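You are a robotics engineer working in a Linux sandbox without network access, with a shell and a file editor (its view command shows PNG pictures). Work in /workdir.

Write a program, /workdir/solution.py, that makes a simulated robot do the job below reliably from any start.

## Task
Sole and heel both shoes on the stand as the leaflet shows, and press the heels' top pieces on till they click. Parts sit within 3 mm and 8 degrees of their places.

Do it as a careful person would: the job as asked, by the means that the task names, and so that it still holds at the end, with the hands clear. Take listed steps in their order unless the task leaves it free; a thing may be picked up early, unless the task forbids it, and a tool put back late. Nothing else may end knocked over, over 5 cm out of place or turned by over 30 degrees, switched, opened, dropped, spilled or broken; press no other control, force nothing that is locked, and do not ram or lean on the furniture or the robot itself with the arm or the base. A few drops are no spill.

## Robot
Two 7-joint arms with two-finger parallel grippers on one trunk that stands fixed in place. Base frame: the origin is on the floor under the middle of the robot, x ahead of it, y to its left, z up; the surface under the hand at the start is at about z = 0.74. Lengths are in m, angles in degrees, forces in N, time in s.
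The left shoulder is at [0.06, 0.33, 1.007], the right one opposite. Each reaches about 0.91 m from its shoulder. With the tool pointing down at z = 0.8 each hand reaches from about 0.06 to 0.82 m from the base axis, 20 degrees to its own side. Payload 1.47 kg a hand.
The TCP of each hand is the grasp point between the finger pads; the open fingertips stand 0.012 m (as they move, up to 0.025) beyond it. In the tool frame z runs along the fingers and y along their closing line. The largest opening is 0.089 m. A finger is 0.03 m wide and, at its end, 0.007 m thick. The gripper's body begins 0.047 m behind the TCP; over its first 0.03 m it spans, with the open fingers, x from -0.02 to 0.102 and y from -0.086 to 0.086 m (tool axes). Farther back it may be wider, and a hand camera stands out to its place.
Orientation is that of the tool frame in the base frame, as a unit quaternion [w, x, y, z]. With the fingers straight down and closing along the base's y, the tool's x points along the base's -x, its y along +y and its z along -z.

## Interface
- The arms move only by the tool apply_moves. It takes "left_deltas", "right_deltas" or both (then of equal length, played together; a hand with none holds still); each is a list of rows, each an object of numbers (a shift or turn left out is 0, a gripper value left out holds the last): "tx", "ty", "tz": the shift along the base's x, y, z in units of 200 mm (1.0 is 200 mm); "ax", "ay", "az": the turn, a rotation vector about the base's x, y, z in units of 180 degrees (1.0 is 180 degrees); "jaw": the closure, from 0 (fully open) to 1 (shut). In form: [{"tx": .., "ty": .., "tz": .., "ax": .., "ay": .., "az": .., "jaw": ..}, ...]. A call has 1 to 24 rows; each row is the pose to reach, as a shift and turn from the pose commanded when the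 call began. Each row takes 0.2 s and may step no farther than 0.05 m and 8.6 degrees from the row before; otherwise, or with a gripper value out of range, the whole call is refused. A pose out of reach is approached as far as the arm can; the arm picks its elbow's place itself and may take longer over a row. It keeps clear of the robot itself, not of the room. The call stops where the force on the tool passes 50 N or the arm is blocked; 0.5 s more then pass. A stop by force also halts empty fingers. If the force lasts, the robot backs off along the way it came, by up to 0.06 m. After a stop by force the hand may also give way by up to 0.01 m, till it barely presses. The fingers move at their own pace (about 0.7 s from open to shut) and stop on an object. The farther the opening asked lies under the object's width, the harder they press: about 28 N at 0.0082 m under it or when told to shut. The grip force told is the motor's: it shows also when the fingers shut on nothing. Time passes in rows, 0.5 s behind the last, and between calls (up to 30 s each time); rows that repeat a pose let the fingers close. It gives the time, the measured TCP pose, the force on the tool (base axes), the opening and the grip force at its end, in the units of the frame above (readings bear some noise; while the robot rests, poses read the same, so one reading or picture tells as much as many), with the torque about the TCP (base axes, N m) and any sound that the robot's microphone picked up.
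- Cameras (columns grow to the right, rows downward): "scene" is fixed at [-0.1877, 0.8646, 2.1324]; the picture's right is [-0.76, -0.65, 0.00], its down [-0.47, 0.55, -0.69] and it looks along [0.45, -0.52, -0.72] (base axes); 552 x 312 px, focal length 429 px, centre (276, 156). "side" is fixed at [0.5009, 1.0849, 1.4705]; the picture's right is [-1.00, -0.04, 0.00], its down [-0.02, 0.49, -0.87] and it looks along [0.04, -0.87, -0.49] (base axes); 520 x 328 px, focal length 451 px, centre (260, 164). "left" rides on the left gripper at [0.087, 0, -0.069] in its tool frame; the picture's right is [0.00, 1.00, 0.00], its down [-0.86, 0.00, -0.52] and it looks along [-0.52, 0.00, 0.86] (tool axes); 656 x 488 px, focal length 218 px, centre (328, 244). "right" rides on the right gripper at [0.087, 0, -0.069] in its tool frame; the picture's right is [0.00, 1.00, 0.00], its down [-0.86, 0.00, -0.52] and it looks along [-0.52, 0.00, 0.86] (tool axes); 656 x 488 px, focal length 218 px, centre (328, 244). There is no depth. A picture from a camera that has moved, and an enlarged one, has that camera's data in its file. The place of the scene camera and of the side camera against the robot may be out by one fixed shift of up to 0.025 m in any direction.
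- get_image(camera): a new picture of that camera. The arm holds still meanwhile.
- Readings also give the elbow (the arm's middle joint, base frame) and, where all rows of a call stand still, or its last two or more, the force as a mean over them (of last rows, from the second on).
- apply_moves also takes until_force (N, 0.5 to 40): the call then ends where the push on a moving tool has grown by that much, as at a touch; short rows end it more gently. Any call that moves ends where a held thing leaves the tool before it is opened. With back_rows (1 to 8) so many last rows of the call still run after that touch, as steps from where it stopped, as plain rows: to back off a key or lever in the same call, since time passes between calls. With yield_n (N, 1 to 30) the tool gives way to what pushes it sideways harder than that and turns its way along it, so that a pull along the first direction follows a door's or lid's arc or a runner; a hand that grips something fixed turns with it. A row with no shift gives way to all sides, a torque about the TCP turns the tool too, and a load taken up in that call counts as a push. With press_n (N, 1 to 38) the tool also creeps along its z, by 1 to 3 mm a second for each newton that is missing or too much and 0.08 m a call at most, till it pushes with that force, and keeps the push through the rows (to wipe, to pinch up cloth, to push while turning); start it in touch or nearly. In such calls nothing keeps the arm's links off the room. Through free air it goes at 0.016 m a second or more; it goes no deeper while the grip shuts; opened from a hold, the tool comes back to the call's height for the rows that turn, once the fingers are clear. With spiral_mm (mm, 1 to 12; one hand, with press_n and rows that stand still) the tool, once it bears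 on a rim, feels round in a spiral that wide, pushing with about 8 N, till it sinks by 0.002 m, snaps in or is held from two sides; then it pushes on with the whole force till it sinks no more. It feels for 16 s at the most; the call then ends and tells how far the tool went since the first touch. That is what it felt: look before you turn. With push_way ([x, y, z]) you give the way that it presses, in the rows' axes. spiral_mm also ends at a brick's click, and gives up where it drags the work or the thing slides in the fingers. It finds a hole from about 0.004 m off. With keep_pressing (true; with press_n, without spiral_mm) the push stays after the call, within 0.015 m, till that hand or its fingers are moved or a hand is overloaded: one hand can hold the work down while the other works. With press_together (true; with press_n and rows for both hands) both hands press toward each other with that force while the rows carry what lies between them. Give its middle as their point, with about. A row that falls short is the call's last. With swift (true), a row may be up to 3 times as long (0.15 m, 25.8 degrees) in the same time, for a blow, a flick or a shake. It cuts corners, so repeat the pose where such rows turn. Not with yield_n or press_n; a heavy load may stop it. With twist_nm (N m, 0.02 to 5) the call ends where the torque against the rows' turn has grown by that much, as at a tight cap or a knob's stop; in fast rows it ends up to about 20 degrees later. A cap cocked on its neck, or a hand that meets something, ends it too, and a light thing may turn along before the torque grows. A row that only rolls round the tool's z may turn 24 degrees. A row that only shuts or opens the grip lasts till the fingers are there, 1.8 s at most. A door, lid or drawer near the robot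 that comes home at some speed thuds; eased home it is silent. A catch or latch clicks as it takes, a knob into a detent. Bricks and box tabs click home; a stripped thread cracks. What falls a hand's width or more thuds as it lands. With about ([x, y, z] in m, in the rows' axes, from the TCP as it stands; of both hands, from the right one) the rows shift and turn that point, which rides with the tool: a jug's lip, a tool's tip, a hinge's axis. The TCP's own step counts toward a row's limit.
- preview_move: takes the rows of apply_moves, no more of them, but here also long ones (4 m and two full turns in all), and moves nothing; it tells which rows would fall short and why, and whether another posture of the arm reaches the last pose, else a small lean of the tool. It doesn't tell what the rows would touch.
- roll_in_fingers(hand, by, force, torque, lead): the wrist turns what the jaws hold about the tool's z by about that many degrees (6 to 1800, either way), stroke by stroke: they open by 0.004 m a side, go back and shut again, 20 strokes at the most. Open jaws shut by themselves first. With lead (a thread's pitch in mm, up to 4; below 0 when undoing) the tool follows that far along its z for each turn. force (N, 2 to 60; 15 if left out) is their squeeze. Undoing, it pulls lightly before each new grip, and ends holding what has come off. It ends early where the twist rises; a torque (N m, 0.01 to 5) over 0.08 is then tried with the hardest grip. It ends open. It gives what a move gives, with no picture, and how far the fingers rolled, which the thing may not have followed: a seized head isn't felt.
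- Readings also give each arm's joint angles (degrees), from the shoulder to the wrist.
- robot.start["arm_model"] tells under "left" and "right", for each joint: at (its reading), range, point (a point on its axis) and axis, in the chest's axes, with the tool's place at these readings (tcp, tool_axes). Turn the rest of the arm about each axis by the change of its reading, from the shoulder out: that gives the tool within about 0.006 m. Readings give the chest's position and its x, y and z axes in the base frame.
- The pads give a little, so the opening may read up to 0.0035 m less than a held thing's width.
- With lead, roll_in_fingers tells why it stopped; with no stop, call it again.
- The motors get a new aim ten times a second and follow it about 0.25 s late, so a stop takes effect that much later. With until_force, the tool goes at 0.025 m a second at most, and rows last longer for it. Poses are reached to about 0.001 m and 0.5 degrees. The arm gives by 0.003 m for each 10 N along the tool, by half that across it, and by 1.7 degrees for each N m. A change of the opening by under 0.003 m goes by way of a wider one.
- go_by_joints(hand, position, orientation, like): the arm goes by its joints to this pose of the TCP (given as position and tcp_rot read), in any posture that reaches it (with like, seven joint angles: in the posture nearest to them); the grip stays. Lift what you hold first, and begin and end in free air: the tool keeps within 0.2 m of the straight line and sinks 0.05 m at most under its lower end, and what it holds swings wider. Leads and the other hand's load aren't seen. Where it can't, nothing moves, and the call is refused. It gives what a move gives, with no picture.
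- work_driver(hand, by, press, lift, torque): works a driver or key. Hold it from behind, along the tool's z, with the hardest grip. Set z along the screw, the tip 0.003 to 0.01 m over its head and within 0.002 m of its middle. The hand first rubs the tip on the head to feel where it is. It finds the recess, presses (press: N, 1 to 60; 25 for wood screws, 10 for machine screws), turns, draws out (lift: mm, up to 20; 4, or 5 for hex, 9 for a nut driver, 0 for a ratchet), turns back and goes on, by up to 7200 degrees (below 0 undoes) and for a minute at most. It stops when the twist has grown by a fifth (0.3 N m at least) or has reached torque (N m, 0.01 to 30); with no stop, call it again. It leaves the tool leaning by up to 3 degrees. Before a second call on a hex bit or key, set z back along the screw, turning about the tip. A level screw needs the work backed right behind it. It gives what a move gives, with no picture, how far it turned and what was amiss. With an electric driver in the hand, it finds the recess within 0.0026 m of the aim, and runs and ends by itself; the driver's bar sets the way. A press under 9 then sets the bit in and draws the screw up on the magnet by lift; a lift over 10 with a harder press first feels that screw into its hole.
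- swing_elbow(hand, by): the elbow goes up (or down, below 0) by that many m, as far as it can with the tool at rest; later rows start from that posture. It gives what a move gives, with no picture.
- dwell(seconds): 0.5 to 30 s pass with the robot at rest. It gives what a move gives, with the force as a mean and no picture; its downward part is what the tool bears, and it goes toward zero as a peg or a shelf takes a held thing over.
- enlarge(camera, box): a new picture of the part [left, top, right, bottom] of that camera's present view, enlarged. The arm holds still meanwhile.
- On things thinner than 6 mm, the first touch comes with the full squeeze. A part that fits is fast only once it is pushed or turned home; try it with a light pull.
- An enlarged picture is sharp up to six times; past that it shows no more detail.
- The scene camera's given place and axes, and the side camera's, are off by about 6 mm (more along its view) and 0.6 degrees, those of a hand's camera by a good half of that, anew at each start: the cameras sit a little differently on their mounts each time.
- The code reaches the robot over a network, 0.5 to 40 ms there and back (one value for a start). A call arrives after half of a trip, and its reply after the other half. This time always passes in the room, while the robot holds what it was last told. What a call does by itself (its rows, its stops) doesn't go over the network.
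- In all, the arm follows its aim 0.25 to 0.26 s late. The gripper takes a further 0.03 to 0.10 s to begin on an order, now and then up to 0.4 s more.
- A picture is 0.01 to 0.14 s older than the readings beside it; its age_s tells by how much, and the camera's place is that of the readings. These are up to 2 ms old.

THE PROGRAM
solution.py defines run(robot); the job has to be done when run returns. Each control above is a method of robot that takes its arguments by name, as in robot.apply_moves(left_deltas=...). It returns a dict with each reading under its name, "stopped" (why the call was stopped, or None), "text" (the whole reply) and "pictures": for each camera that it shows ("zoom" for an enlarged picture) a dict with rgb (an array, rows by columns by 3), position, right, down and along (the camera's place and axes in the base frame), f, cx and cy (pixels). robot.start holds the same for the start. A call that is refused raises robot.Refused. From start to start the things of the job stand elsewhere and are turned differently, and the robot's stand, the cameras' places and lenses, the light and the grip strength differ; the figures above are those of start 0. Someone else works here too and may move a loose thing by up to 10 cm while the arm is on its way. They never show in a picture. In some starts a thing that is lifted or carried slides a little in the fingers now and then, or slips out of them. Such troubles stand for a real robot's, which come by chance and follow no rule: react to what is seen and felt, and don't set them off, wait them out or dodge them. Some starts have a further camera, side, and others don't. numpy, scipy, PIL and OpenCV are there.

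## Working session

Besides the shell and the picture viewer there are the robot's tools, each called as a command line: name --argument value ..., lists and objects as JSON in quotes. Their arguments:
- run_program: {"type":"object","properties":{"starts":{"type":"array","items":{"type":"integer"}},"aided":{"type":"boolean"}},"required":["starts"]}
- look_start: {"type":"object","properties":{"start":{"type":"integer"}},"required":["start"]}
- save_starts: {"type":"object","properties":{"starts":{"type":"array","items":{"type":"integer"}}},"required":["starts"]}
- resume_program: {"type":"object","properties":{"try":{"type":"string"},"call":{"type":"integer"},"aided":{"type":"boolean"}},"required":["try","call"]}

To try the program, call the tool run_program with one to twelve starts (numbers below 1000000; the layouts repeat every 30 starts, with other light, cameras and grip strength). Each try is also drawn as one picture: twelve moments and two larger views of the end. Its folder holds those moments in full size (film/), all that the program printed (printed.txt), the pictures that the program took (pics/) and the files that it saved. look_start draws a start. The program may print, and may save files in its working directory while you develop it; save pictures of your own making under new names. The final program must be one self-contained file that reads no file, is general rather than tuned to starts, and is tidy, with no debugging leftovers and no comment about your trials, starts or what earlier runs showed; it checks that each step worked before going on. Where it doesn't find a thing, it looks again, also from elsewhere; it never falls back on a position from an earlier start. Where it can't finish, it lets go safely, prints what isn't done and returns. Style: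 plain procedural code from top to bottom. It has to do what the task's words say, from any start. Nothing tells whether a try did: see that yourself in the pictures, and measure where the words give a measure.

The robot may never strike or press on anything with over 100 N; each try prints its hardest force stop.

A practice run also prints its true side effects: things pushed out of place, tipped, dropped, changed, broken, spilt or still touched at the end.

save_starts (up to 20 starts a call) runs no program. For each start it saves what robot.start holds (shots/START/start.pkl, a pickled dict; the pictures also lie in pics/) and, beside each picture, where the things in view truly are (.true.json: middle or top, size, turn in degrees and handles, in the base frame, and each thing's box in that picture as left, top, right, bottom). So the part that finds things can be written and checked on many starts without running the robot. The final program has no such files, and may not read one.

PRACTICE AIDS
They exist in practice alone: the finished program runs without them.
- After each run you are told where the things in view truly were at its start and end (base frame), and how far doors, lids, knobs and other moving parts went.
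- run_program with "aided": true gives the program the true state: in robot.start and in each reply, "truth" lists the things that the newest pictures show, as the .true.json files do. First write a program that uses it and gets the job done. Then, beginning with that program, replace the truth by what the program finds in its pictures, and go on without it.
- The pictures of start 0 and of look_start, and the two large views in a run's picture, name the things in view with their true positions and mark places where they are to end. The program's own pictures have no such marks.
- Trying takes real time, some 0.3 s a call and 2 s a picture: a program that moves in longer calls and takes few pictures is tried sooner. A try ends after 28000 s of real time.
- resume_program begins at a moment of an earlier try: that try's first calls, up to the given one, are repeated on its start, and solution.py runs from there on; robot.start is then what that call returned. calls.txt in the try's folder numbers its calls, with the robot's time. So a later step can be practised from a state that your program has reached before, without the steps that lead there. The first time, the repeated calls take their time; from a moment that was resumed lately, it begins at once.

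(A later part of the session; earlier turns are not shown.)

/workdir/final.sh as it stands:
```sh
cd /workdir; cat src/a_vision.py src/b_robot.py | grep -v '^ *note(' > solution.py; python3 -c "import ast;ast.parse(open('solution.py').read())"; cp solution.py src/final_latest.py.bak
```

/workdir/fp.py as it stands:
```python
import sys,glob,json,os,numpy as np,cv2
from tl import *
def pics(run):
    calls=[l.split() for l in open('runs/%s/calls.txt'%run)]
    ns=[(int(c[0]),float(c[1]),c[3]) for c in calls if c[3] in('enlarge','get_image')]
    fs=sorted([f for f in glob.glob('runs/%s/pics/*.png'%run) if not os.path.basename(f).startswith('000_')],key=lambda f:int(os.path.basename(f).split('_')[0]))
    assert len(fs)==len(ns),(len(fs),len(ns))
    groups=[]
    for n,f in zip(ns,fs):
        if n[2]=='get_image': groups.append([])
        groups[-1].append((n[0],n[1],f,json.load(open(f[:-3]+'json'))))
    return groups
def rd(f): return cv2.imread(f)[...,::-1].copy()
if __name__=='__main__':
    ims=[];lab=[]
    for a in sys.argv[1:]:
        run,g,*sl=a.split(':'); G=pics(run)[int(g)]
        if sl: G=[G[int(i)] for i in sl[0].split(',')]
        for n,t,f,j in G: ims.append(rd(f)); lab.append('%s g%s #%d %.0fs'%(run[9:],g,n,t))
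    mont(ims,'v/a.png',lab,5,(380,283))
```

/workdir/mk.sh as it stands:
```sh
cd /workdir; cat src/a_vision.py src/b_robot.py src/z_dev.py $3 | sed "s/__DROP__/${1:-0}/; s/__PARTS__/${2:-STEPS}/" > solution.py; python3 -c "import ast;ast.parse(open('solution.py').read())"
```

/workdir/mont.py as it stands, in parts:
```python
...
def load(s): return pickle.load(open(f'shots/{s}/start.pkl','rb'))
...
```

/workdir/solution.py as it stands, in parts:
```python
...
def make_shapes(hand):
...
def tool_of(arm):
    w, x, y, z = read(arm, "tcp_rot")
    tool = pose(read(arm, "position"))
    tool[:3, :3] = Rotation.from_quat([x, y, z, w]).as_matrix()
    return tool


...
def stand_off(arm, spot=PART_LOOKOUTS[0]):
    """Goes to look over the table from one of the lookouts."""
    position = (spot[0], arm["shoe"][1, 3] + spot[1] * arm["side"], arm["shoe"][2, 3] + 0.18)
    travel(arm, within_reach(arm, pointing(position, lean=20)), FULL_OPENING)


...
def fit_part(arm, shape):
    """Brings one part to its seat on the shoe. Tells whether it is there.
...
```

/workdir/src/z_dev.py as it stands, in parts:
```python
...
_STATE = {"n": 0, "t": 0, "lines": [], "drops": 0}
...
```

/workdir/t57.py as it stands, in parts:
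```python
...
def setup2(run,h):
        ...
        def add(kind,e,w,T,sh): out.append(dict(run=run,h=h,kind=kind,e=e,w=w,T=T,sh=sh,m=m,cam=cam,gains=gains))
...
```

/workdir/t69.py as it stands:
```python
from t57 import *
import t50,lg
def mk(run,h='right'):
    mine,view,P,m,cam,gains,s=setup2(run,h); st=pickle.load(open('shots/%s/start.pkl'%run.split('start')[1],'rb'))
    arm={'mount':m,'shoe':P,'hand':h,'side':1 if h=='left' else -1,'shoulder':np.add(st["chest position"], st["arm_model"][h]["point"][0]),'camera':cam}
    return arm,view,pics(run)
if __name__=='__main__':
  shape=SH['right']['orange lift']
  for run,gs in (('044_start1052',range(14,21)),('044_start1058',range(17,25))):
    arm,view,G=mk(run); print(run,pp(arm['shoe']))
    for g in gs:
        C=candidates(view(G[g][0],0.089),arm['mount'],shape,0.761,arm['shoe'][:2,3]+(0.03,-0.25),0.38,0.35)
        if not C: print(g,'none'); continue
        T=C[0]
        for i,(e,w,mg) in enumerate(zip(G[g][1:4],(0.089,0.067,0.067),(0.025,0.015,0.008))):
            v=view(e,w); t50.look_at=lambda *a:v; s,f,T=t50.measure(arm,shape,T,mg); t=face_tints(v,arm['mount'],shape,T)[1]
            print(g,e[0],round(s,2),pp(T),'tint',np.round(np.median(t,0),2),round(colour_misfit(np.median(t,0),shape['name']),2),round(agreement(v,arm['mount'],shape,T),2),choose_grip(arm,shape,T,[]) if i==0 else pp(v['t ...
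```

```bash
cd /workdir && sed -n '1,560p' solution.py | grep -n -A14 -E '^def (command|read|play|tool_of|white_balance|make_view|camera_of)\b'; sed -n 1,50p solution.py
```

```text
209:def camera_of(picture):
210-    camera = np.eye(4)
211-    axes = np.column_stack([picture["right"], picture["down"], picture["along"]])
212-    camera[:3, :3] = Rotation.from_matrix(axes).as_matrix()
213-    camera[:3, 3] = picture["position"]
214-    return camera
215-
216-
217:def white_balance(picture):
218-    """Gains that take out a hand camera's colour cast. The gripper's body shows at the picture's foot."""
219-    rows, columns, _ = picture["rgb"].shape
220-    body = np.median(picture["rgb"][rows * 12 // 13:, columns * 2 // 5:columns * 3 // 5], axis=(0, 1)) + 1
221-    return (body.mean() / body * BODY_COLOUR).astype(np.float32)
222-
223-
224:def make_view(picture, camera_on_tool, opening, gains):
225-    camera = camera_of(picture)
226-    return {"image": cv2.GaussianBlur(np.asarray(picture["rgb"], np.float32) * gains, (0, 0), 0.8),
227-            "camera": camera, "f": picture["f"], "centre": np.array([picture["cx"], picture["cy"]]) - 0.5,
228-            "tool": camera @ np.linalg.inv(camera_on_tool), "opening": opening}
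229-
230-
231-def project(view, mount, points):
232-    """Pixels and depths of points, for a camera that sits off its given place by mount."""
233-    seen = carry(np.linalg.inv(nudged(view["camera"], mount)), points)
234-    depth = np.maximum(seen[..., 2], 1e-3)
235-    return view["centre"] + view["f"] * seen[..., :2] / depth[..., None], depth
236-
237-
238-def in_sight(view, mount, points):
--
485:def command(arm, control, **arguments):
486-    try:
487-        reply = getattr(arm["robot"], control)(**arguments)
488-    except arm["robot"].Refused:
489-        return {"stopped": "refused"}
490-    arm["reading"].update(reply)
491-    arm["clicked"] |= "snap" in str(reply.get("heard")) or "click" in str(reply.get("heard"))
492-    return reply
493-
494-
495:def play(arm, rows, **options):
496-    return command(arm, "apply_moves", **{arm["hand"] + "_deltas": rows}, **options)
497-
498-
499:def read(arm, name):
500-    return arm["reading"][arm["hand"] + "_" + name]
501-
502-
503:def tool_of(arm):
504-    w, x, y, z = read(arm, "tcp_rot")
505-    tool = pose(read(arm, "position"))
506-    tool[:3, :3] = Rotation.from_quat([x, y, z, w]).as_matrix()
507-    return tool
508-
509-
510-def stand_of(arm):
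511-    """The pose of the middle between the two heels, at the height of the table."""
512-    return arm["shoe"] @ pose((0, -arm["side"] * SHOE_SPACING / 2, -SHOE_HEIGHT))
513-
514-
515-def pointing(position, yaw=0.0, lean=0.0):
516-    """The tool pointing down with its camera ahead; lean swings the fingertips forward."""
517-    return pose(position, yaw, -lean, 180)
"""Sole and heel two shoes: shank, cork filler, outsole, four heel lifts and a top piece on each.

Each hand works on the shoe and the tray of its own side. Things are found by fitting their
outlines to the hand camera's pictures. Poses are 4 x 4 matrices; lengths are in m, angles in
degrees. A thing's frame lies in its top face, with x toward the toe and z up.
"""
import itertools

import cv2
import numpy as np
from scipy.interpolate import CubicSpline
from scipy.spatial import cKDTree
from scipy.spatial.transform import Rotation

MM = 0.001
HANDS = ("left", "right")
STEPS = ("shank", "cork filler", "outsole", "cream lift", "brown lift", "orange lift", "red lift",
         "top piece")

# The right shoe in mm, from the middle between its heel pins; the left one is its mirror image.
SOLE = [(-36.8, 0.0), (-34.6, -11.4), (-25.2, -23.1), (-13.0, -28.9), (1.0, -30.9), (21.0, -29.5),
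        (43.0, -26.4), (63.0, -24.7), (81.0, -27.8), (98.9, -34.1), (117.0, -40.7), (135.0, -44.3),
        (151.0, -42.6), (169.3, -36.7), (187.9, -26.6), (200.7, -15.9), (205.9, -7.9), (207.0, -1.2),
        (204.3, 6.3), (195.5, 15.9), (179.6, 26.9), (161.2, 35.9), (143.0, 41.6), (125.0, 43.7),
        (106.9, 41.7), (84.9, 37.7), (60.9, 33.9), (35.0, 32.2), (9.0, 31.6), (-11.0, 29.2),
        (-25.2, 23.1), (-34.3, 12.0)]
PINS = [(-12.0, 0.0), (12.0, 0.0)]
PEGS = [(45.0, 4.0), (99.0, 4.0)]
HOLE_RADIUS = 3.1
PIN_HEIGHT = 0.050
PEG_HEIGHT = 0.007
RECESS_DEPTH = 0.006
TREAD_PITCH, TREAD_HEIGHT = 0.008, 0.0012
SHOE_HEIGHT = 0.131
SHOE_SPACING = 0.12
TABLE_Z = 0.74
# From the middle between the heels: the side wall, and the leaflet's foot and its left end.
WALL_Y = -0.508
LEAFLET_X, LEAFLET_END = 0.24, 0.07

FULL_OPENING = 0.089
EASY_STRETCH, FULL_STRETCH = 0.62, 0.645
UPPER_ARM, FOREARM, FOREARM_KINK = 0.298, 0.351, 12.7
# The joint angles, elbow in, at which a hand lies almost level before the stand.
TURNING_POSTURE = (15, 17, 10, 145, 105, 68, -163)
# How far the fingertips reach below a part's top face.
GRIP_DEPTHS = {"shank": 0.0055, "cork filler": 0.007, "outsole": 0.0075}
# Other grips than the one a part is fitted with: a turn of the hand, then a shift (mm) along the pads.
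SPARE_GRIPS = {"shank": [(90, 10), (90, -10), (0, 28), (0, -28)], "cork filler": [(-65, 8.5), (0, 12), (0, -10)],
               "outsole": [(0, -40), (0, 20), (0, -66)]}
```

```bash
cd /workdir && cat src/z_dev.py; ls src; echo ----; cat t72.py; echo ----; cat t71.py; echo ---; cat t70.py; cat tl.py; ls runs/044_start1052; ls runs/044_start1052/pics | head -20
```

```text
import pickle as _pickle, time as _time
_LOG = []
_STATE = {"n": 0, "t": 0, "lines": [], "drops": 0}
_DROP = __DROP__
_PARTS = __PARTS__


def note(*items):
    out = []
    if isinstance(items[0], str) and items[0] == "=====":
        _STATE["part"] = items[2]
        _STATE["drops"] = 0
    for item in items:
        if isinstance(item, np.ndarray) and item.shape == (4, 4):
            e = Rotation.from_matrix(item[:3, :3]).as_euler("ZYX", degrees=True)
            out.append("[%.1f %.1f %.1f | %.1f %.1f %.1f]" % (*(item[:3, 3] * 1000), *e))
        elif isinstance(item, np.ndarray):
            out.append(str(np.round(item, 2).tolist()))
        elif isinstance(item, float):
            out.append("%.4g" % item)
        else:
            out.append(str(item))
    line = " ".join(["#%d %.0fs" % (_STATE["n"], _STATE["t"])] + out)
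    _STATE["lines"].append(line)
    if "FAILED" in line or "leant" in line:
        print(line[:150])
    _LOG.append(("note", _STATE["n"], items))


_command, _run, _place, _fit_part = command, run, place, fit_part


def command(arm, control, **arguments):
    reply = _command(arm, control, **arguments)
    if "text" not in reply:
        note("REFUSED", control, str(arguments)[:300])
        return reply
    _STATE["n"] += 1
    _STATE["t"] = reply.get("time_s", _STATE["t"])
    slim = {k: v for k, v in reply.items() if k != "pictures"}
    slim["pictures"] = {c: {k: (cv2.imencode(".png", v)[1] if k == "rgb" else v) for k, v in p.items()}
                        for c, p in reply.get("pictures", {}).items()}
    _LOG.append(("call", _STATE["n"], arm["hand"], control, arguments, slim))
    if "truth" in reply and control in ("enlarge", "get_image"):
        cam = np.array(list(reply["pictures"].values())[0]["position"])
        tr = reply["truth"]
        tr = tr["things"] if isinstance(tr, dict) else tr
        key = _STATE.get("part", "xx").split()[0].replace("top", "top piece")
        tr = [t for t in tr if key in t["name"] and ("foot" not in t["name"] or arm["hand"] in t["name"])
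              and (t["centre"][1] - arm["shoe"][1, 3]) * arm["side"] > -0.1]
        for t in tr:
            note("   truth", t["name"], t["centre"], t["yaw"], t["tilt"], t["foot_top_z"])
    known = ("time_s", "left", "right", "chest")
    extra = [l for l in reply["text"].splitlines() if not l.startswith(known) and "times;" not in l and l != "taken" and "changed by as much" not in l and not l.startswith(("stops so far", "hardest press"))]
    if extra:
        note("TEXT", extra)
    return reply


class _Again(Exception):
    pass


def place(arm, shape, held):
    rng = _STATE["rng"]
    if shape["name"] not in _PARTS or _STATE["drops"] >= _DROP:
        return _place(arm, shape, held)
    _STATE["drops"] += 1
    if _STATE["drops"] == 1:
        _STATE["home"] = arm["aim"] @ held
    home = _STATE["home"] @ np.linalg.inv(held)
    seat = arm["shoe"] @ shape["seat"]
    share = max(rng.uniform(-0.5, 0.45), 0)
    goal = shifted(home, *((seat - home)[:2, 3] * share), (0.976 if share else rng.uniform(0.84, 0.976)) - home[2, 3])
    goal = shifted(goal, *rng.normal(0, 0.006, 2))
    big = 8 if shape["name"] == "outsole" else 20
    part = goal @ held @ pose(yaw=rng.normal(0, 5), pitch=rng.uniform(-big, big), roll=rng.normal(0, 3))
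    travel(arm, within_reach(arm, part @ np.linalg.inv(held)))
    set_fingers(arm, read(arm, "grip_width") + 0.012)
    note("TEST DROP", part)
    raise _Again


def fit_part(arm, shape):
    if not _DROP:
        return _fit_part(arm, shape)
    if STEPS.index(shape["name"]) > max(STEPS.index(p) for p in _PARTS) or arm.get("dead"):
        return True
    while True:
        try:
            if not _fit_part(arm, shape):
                note("FAILED", arm["hand"], shape["name"])
                arm["dead"] = STEPS.index(shape["name"]) > 1
            return True
        except _Again:
            pass


def run(robot):
    _STATE["rng"] = np.random.default_rng(int(robot.start["pictures"]["left"]["rgb"].astype(int).sum()))
    _LOG.append(("cams", {h: make_arm(robot, h, dict(robot.start))["camera"] for h in HANDS}, {h: white_balance(robot.start["pictures"][h]) for h in HANDS}))
    try:
        _run(robot)
    finally:
        _pickle.dump(_LOG, open("log.pkl", "wb"))
        open("notes.txt", "w").write("\n".join(_STATE["lines"]) + "\n")
        print("cpu %.0f" % _time.process_time(), "elbow", min(e[5]["right_elbow"][1] for e in _LOG[4:] if e[0] == "call" and "right_elbow" in e[5]))
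a_vision.py
a_vision_v1.py.bak
a_vision_v2.py.bak
a_vision_v3.py.bak
a_vision_v4.py.bak
a_vision_v5.py.bak
a_vision_v6.py.bak
a_vision_v7.py.bak
a_vision_v8.py.bak
a_vision_v9.py.bak
b_robot.py
b_robot_v1.py.bak
b_robot_v2.py.bak
b_robot_v3.py.bak
b_robot_v4.py.bak
b_robot_v5.py.bak
b_robot_v6.py.bak
b_robot_v7.py.bak
b_robot_v8.py.bak
b_robot_v9.py.bak
final_latest.py.bak
final_run036.py.bak
final_run038.py.bak
final_run043.py.bak
x_flip.py
x_stand.py
x_stand2.py
x_test.py
z_dev.py
----
from t69 import *
from multiprocessing import Pool
arm,view,G=mk('044_start1058')
def one(a):
    name,h,sx,sy,x,y=a; side=1 if h=='left' else -1
    A=dict(arm,side=side,shoe=pose((sx,sy+0.06*side,0.871)),shoulder=arm['shoulder']*(1,-side,1)); s=SH[h][name]
    return str(sum(choose_grip(A,s,pose((sx+x,sy+y*side,0.745+s['thickness']),yaw),[]) is None for yaw in (0,50,100,-40))).replace('0','.')
Y=(0.09,0.12,0.15,0.3,0.41,0.44,0.47)
with Pool(2) as p:
  for name in ('orange lift',):
    for x in (0.27,0.2,0.1,0,-0.1,-0.18):
        print(name,'%5.2f'%x,'   '.join(''.join(p.map(one,[(name,'left',sx,sy,x,y) for y in Y[::-1]]))+'|'+''.join(p.map(one,[(name,'right',sx,sy,x,y) for y in Y])) for sx,sy in ((0.54,-0.085),(0.64,0.015))))
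----
from t69 import *
from multiprocessing import Pool
arm,view,G=mk('044_start1058'); sh=SH['right']['orange lift']
t=time.time(); print(choose_grip(arm,sh,pose((0.7714,-0.2423,0.747),-0.4),[]),time.time()-t)
def one(a):
    name,sx,sy,foot,back,y,yaw=a; A=dict(arm,shoe=pose((sx,sy-0.06,0.871))); s=SH['right'][name]
    x=foot-back-carry(pose(yaw=yaw),s['rim'])[:,0].max()
    g=choose_grip(A,s,pose((sx+x,sy+y,0.74+s['thickness']),yaw),[])
    return '.' if g is None else str(g[0])
with Pool(2) as p:
  for name,y in (('orange lift',-0.28),('shank',-0.37)):
    for sx,sy in ((0.54,0.015),(0.64,0.015),(0.59,-0.085)):
        print(name,sx,sy,' '.join(''.join(p.map(one,[(name,sx,sy,0.26,back,y,yaw) for yaw in range(-180,180,20)])) for back in (0,0.025,0.04)))
---
from t69 import *
from multiprocessing import Pool
def one(run):
    cv2.setNumThreads(1)
    if run[:3]=='044':
        arm,view,G=mk(run); gs=[g for g in G[2:] if g[0][2].endswith('_right.png')]; vs=[view(g[0],0.089) for g in gs[:25]]
    else:
        views,notes,calls=load(run); m,P=mounts(notes)['right']; arm={'mount':m,'shoe':P,'side':-1}
        vs=[views[n] for n in views if calls[n][:2]==('right','get_image')][1:25]
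    S=stand_of(arm); out=[]
    for v in (vs[0],max(vs,key=lambda v:v['camera'][0,3]-v['camera'][1,3]-v['camera'][2,3])):
        x,y=np.mgrid[330:200:-1,100:-560:-1]*MM
        im=np.clip(sample(v['image'],project(v,arm['mount'],carry(S,np.dstack([x,y,0*x])))[0])*1.3,0,255).astype(np.uint8)
        im[330-240,::4]=(255,0,0); im[330-260,::4]=(0,255,0); im[::4,608]=(255,0,0); out.append(im)
    return np.hstack(out),'%s %.3f %.3f'%(run[-4:],*S[:2,3])
R=['044_start1052','044_start1058']+['042_start%d'%s for s in (46,145,82,1026,1032)]
with Pool(2) as p: o=p.map(one,R)
mont([a for a,b in o],'v/c.png',[b for a,b in o],1,(1320,130))
import pickle,cv2,numpy as np
def mont(ims,f,labels=None,cols=3,size=(656,488)):
    ims=[cv2.resize(np.ascontiguousarray(i[:,:,::-1]),size,interpolation=cv2.INTER_AREA) for i in ims]
    for k,i in zip(labels or [],ims): cv2.putText(i,str(k),(5,20),0,0.6,(0,255,255),2)
    while len(ims)%cols: ims.append(ims[0]*0)
    cv2.imwrite(f,np.vstack([np.hstack(ims[i:i+cols]) for i in range(0,len(ims),cols)]))
COL=[(255,60,60),(60,200,60),(80,120,255),(230,200,0),(220,60,220),(0,220,220),(255,255,255)]*5
def plot(series,xr,yr,size=(900,280)):
    im=np.zeros((size[1],size[0],3),np.uint8)
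    for y in np.linspace(*yr,5): cv2.line(im,(0,int((yr[1]-y)/(yr[1]-yr[0])*size[1])),(size[0],int((yr[1]-y)/(yr[1]-yr[0])*size[1])),(70,70,70),1)
    for x in range(int(xr[0]),int(xr[1]),30): cv2.putText(im,str(x),(int((x-xr[0])/(xr[1]-xr[0])*size[0]),size[1]-3),0,.4,(200,200,200))
    for c,(X,Y) in zip(COL,series):
        for x,y in zip(X,Y): cv2.circle(im,(int((x-xr[0])/(xr[1]-xr[0])*size[0]),int((yr[1]-y)/(yr[1]-yr[0])*size[1])),2,c,-1)
    return im
calls.txt
film
film.png
pics
printed.txt
solution.py
000_left.json
000_left.png
000_right.json
000_right.png
000_scene.json
000_scene.png
000_side.json
000_side.png
010_left.json
010_left.png
011_zoom.json
011_zoom.png
014_zoom.json
014_zoom.png
016_zoom.json
016_zoom.png
019_zoom.json
019_zoom.png
021_zoom.json
021_zoom.png
```

```bash
cd /workdir && cat t69.py; cat src/x_test.py; ls runs | grep '^045'
```

```text
from t57 import *
import t50,lg
def mk(run,h='right'):
    mine,view,P,m,cam,gains,s=setup2(run,h); st=pickle.load(open('shots/%s/start.pkl'%run.split('start')[1],'rb'))
    arm={'mount':m,'shoe':P,'hand':h,'side':1 if h=='left' else -1,'shoulder':np.add(st["chest position"], st["arm_model"][h]["point"][0]),'camera':cam}
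    return arm,view,pics(run)
if __name__=='__main__':
  shape=SH['right']['orange lift']
  for run,gs in (('044_start1052',range(14,21)),('044_start1058',range(17,25))):
    arm,view,G=mk(run); print(run,pp(arm['shoe']))
    for g in gs:
        C=candidates(view(G[g][0],0.089),arm['mount'],shape,0.761,arm['shoe'][:2,3]+(0.03,-0.25),0.38,0.35)
        if not C: print(g,'none'); continue
        T=C[0]
        for i,(e,w,mg) in enumerate(zip(G[g][1:4],(0.089,0.067,0.067),(0.025,0.015,0.008))):
            v=view(e,w); t50.look_at=lambda *a:v; s,f,T=t50.measure(arm,shape,T,mg); t=face_tints(v,arm['mount'],shape,T)[1]
            print(g,e[0],round(s,2),pp(T),'tint',np.round(np.median(t,0),2),round(colour_misfit(np.median(t,0),shape['name']),2),round(agreement(v,arm['mount'],shape,T),2),choose_grip(arm,shape,T,[]) if i==0 else pp(v['tool']))
from scipy.optimize import least_squares


def arm_motion(model, joints):
    motion = np.eye(4)
    for point, axis, at, angle in zip(model["point"], model["axis"], model["at"], joints):
        turned = nudged(pose(point), np.r_[0, 0, 0, np.multiply(axis, np.radians(angle - at))])
        motion = motion @ turned @ pose(np.negative(point))
    return motion


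def _run(robot):
    reading = dict(robot.start)
    arms = [make_arm(robot, hand, reading) for hand in HANDS]
    for arm in arms:
        turn_camera_ahead(arm)
    move(arms[0], pointing((0.6, 0.35, 1.05), 0, 20))
    arm = arms[1]
    def show(label):
        print(label, np.round(read(arm, "joint angles")).astype(int).tolist(), _STATE["t"], np.round(difference(arm["aim"], tool_of(arm))[:3] / MM, 1))
    def twist(t):
        model, joints = robot.start["arm_model"]["right"], np.array(read(arm, "joint angles"))
        here = arm_motion(model, joints)
        like = least_squares(lambda q: np.r_[difference(here, arm_motion(model, q)), 0.01 * (q[2] - t)], joints).x
        r = command(arm, "go_by_joints", hand="right", position=read(arm, "position"), orientation=read(arm, "tcp_rot"), like=like.tolist())
        show("  %g %s" % (t, np.round(like).astype(int).tolist()))
    for p in ((0.60, -0.315, 1.05), (0.70, -0.315, 1.0), (0.50, -0.25, 0.976)):
        move(arm, pointing(p, 0, 20))
        for t in (20, 10, 5, 0, -10, 0):
            twist(t)
```

```bash
cd /workdir && cp solution.py src/final_run046.py.bak && cat > t73.py <<'E'
from t69 import *
out={}
for run in ('044_start1052','044_start1058'):
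    mine,view,P,m,cam,gains,s=setup2(run,'right'); st=pickle.load(open('shots/%s/start.pkl'%run.split('start')[1],'rb'))
    out[560 if '1052' in run else 554]={'mount':m.tolist(),'shoe':P.tolist(),'shoulder':np.add(st["chest position"], st["arm_model"]['right']["point"][0]).tolist(),'camera':cam.tolist(),'gains':gains.tolist()}
    print(run,pp(P))
open('src/x_resume.py','w').write('''

_SAVED = %r


def _run(robot):
    saved = _SAVED[min(_SAVED, key=lambda t: abs(t - robot.start["time_s"]))]
    arm = {"robot": robot, "reading": dict(robot.start), "hand": "right", "side": -1, "clicked": False,
           "shapes": make_shapes("right"), **{k: np.array(v) for k, v in saved.items()}}
    arm["gains"] = arm["gains"].astype(np.float32)
    robot.start.setdefault("pictures", {})
    robot.start["pictures"] = {"right": robot.get_image(camera="right")["pictures"]["right"]}
    arm["aim"] = tool_of(arm)
    print(robot.start["time_s"], "orange lift seated:", fit_part(arm, arm["shapes"]["orange lift"]))
    stand_off(arm)


def run(robot):
    _STATE["rng"] = None
    try:
        _run(robot)
    finally:
        open("notes.txt", "w").write("\\n".join(_STATE["lines"]) + "\\n")
'''%out)
E
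python3 t73.py && sh mk.sh 0 STEPS src/x_resume.py && tail -22 solution.py | cut -c1-160
```

```text
044_start1052 639.8 -45.5 871.0 | 0.07 -0.01 0.00
044_start1058 540.0 -44.0 871.0 | -0.02 0.02 -0.00

_SAVED = {560: {'mount': [0.002233597698250672, -0.00023652346216217185, -0.0005818103025352131, 0.001801581102790833, 0.0013832327971978848, -0.006115207499610


def _run(robot):
    saved = _SAVED[min(_SAVED, key=lambda t: abs(t - robot.start["time_s"]))]
    arm = {"robot": robot, "reading": dict(robot.start), "hand": "right", "side": -1, "clicked": False,
           "shapes": make_shapes("right"), **{k: np.array(v) for k, v in saved.items()}}
    arm["gains"] = arm["gains"].astype(np.float32)
    robot.start.setdefault("pictures", {})
    robot.start["pictures"] = {"right": robot.get_image(camera="right")["pictures"]["right"]}
    arm["aim"] = tool_of(arm)
    print(robot.start["time_s"], "orange lift seated:", fit_part(arm, arm["shapes"]["orange lift"]))
    stand_off(arm)


def run(robot):
    _STATE["rng"] = None
    try:
        _run(robot)
    finally:
        open("notes.txt", "w").write("\n".join(_STATE["lines"]) + "\n")
```

resume_program --try "044_start1052" --call 387

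```text
start 1052: the program ran to its end; ended at 644 s after 55 calls; force stops 0; side effects: none; picture: runs/047_start1052/film.png
truly, at the start (base frame, m): blue shank middle [0.783, -0.364, 0.757], turned 6.0 degrees; right-foot cork filler middle [0.672, -0.375, 0.757], turned 6.0 degrees; right-foot treaded outsole middle [0.66, -0.193, 0.758], turned 6.0 degrees; cream heel lift middle [0.715, -0.289, 0.758], turned 6.0 degrees; brown heel lift middle [0.553, -0.306, 0.758], turned 6.0 degrees; orange heel lift middle [0.798, -0.281, 0.758], turned 6.0 degrees; red heel lift middle [0.636, -0.297, 0.758], turned 6.0 degrees; blue shank middle [0.727, 0.41, 0.757], turned 2.0 degrees; left-foot cork filler middle [0.615, 0.406, 0.757], turned 2.0 degrees; left-foot treaded outsole middle [0.629, 0.224, 0.758], turned 2.0 degrees; cream heel lift middle [0.588, 0.324, 0.758], turned 2.0 degrees; brown heel lift middle [0.753, 0.33, 0.758], turned 2.0 degrees; orange heel lift middle [0.508, 0.32, 0.758], turned 2.0 degrees; red heel lift middle [0.673, 0.327, 0.758], turned 2.0 degrees; black heel top piece middle [0.567, -0.386, 0.759], turned 6.0 degrees; black heel top piece middle [0.509, 0.401, 0.759], turned 2.0 degrees
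truly, at the end (base frame, m): blue shank middle [0.712, -0.041, 0.868], turned 0.0 degrees; right-foot cork filler middle [0.793, -0.045, 0.868], turned -1.0 degrees; right-foot treaded outsole middle [0.725, -0.045, 0.875], turned 0.0 degrees; cream heel lift middle [0.636, -0.045, 0.884], turned 0.0 degrees; brown heel lift middle [0.636, -0.045, 0.893], turned 0.0 degrees; orange heel lift middle [0.638, -0.045, 0.902], turned 0.0 degrees; red heel lift middle [0.636, -0.297, 0.758], turned 6.0 degrees; blue shank middle [0.712, 0.071, 0.868], turned 0.0 degrees; left-foot cork filler middle [0.792, 0.075, 0.868], turned 0.0 degrees; left-foot treaded outsole middle [0.725, 0.075, 0.875], turned -1.0 degrees; cream heel lift middle [0.636, 0.075, 0.884], turned 0.0 degrees; brown heel lift middle [0.637, 0.075, 0.893], turned 0.0 degrees; orange heel lift middle [0.637, 0.075, 0.902], turned 0.0 degrees; red heel lift middle [0.673, 0.327, 0.758], turned 2.0 degrees; black heel top piece middle [0.567, -0.386, 0.759], turned 6.0 degrees; black heel top piece middle [0.509, 0.401, 0.759], turned 2.0 degrees
560.5 orange lift seated: True
```

resume_program --try "044_start1058" --call 400

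```text
start 1058: the program ran to its end; ended at 600 s after 33 calls; force stops 0; side effects: none; picture: runs/048_start1058/film.png
truly, at the start (base frame, m): blue shank middle [0.696, -0.355, 0.757], turned 11.0 degrees; right-foot cork filler middle [0.587, -0.376, 0.757], turned 11.0 degrees; right-foot treaded outsole middle [0.559, -0.195, 0.758], turned 11.0 degrees; cream heel lift middle [0.622, -0.287, 0.758], turned 11.0 degrees; brown heel lift middle [0.462, -0.317, 0.758], turned 11.0 degrees; orange heel lift middle [0.705, -0.271, 0.758], turned 11.0 degrees; red heel lift middle [0.544, -0.302, 0.758], turned 11.0 degrees; blue shank middle [0.802, 0.413, 0.757], turned 1.0 degrees; left-foot cork filler middle [0.691, 0.411, 0.757], turned 1.0 degrees; left-foot treaded outsole middle [0.7, 0.228, 0.758], turned 1.0 degrees; cream heel lift middle [0.662, 0.33, 0.758], turned 1.0 degrees; brown heel lift middle [0.826, 0.332, 0.758], turned 1.0 degrees; orange heel lift middle [0.581, 0.328, 0.758], turned 1.0 degrees; red heel lift middle [0.746, 0.331, 0.758], turned 1.0 degrees; black heel top piece middle [0.482, -0.396, 0.759], turned 11.0 degrees; black heel top piece middle [0.585, 0.41, 0.759], turned 1.0 degrees
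truly, at the end (base frame, m): right-foot cork filler middle [0.692, -0.045, 0.868], turned 0.0 degrees; right-foot treaded outsole middle [0.625, -0.045, 0.875], turned 0.0 degrees; cream heel lift middle [0.536, -0.045, 0.884], turned 0.0 degrees; brown heel lift middle [0.537, -0.045, 0.893], turned 0.0 degrees; orange heel lift middle [0.538, -0.044, 0.902], turned 0.0 degrees; red heel lift middle [0.544, -0.302, 0.758], turned 11.0 degrees; blue shank middle [0.612, 0.071, 0.868], turned 0.0 degrees; left-foot cork filler middle [0.692, 0.075, 0.868], turned 0.0 degrees; left-foot treaded outsole middle [0.625, 0.075, 0.875], turned 0.0 degrees; cream heel lift middle [0.536, 0.075, 0.884], turned 0.0 degrees; brown heel lift middle [0.537, 0.075, 0.893], turned 0.0 degrees; orange heel lift middle [0.538, 0.075, 0.902], turned 0.0 degrees; red heel lift middle [0.746, 0.331, 0.758], turned 1.0 degrees; black heel top piece middle [0.482, -0.396, 0.759], turned 11.0 degrees; black heel top piece middle [0.585, 0.409, 0.759], turned 1.0 degrees; right-foot parts board middle [0.58, -0.276, 0.747], turned -79.0 degrees
554.6 orange lift seated: True
```

```bash
cd /workdir && sh final.sh && cmp solution.py runs/046_start1081/solution.py && echo "identical to run 046"; grep -nE 'note\(|open\(|pickle|truth|_SAVED' solution.py; python3 -c "import solution; print(solution.run)"; python3 fp.py 046_start1058:3:3,4,5 046_start1089:13:4,5,6 046_start1087:7:4,5 046_start1092:9:4,5 046_start1090:8:4,5,6 046_start1081:7:4,5 && echo ok
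```

```text
identical to run 046
<function run at 0x7f2e30593100>
ok
```

View /workdir/runs/046_start1092/film.png

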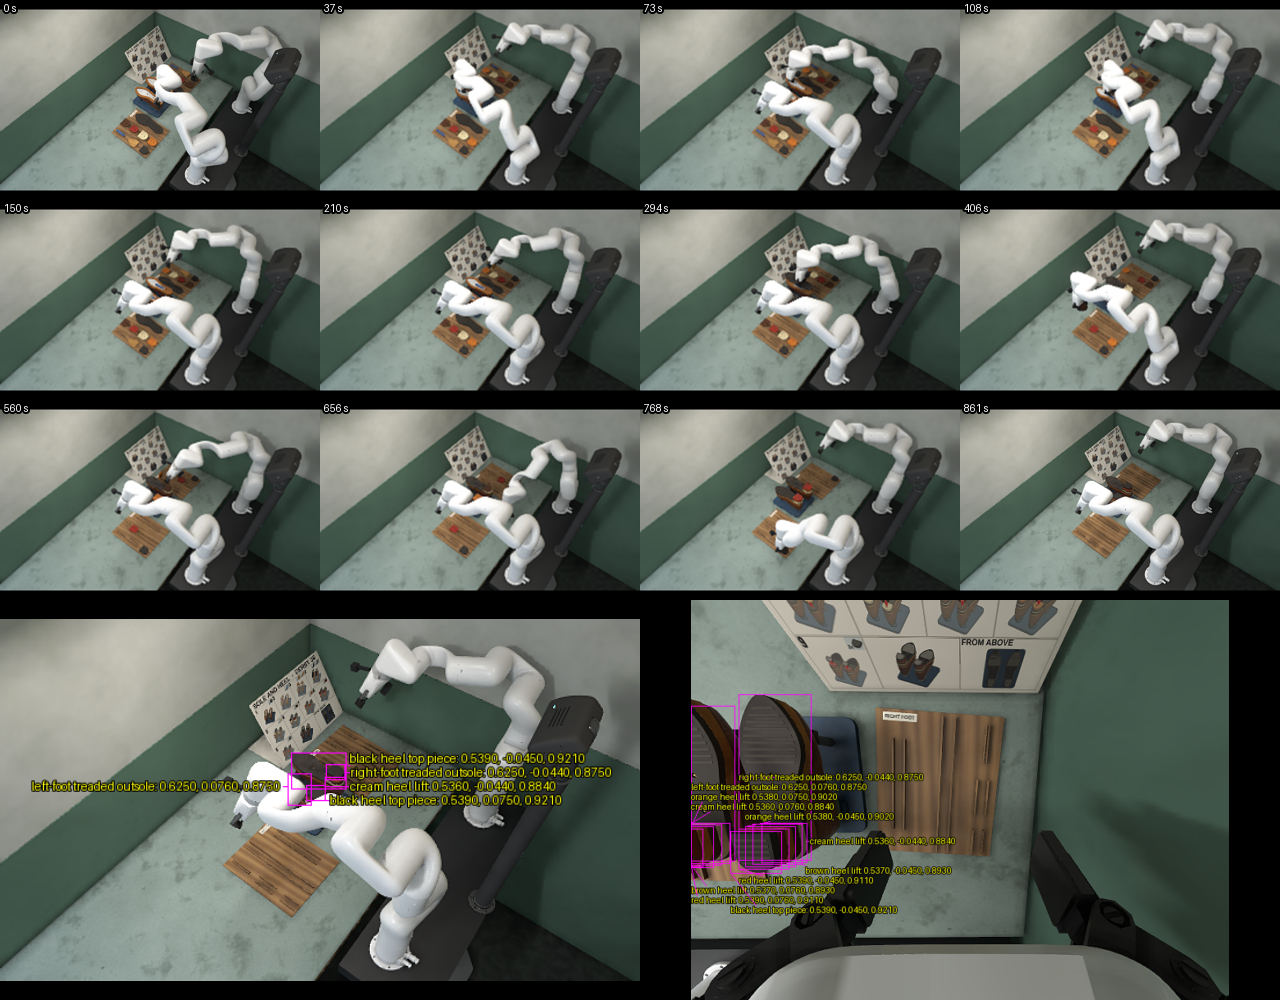

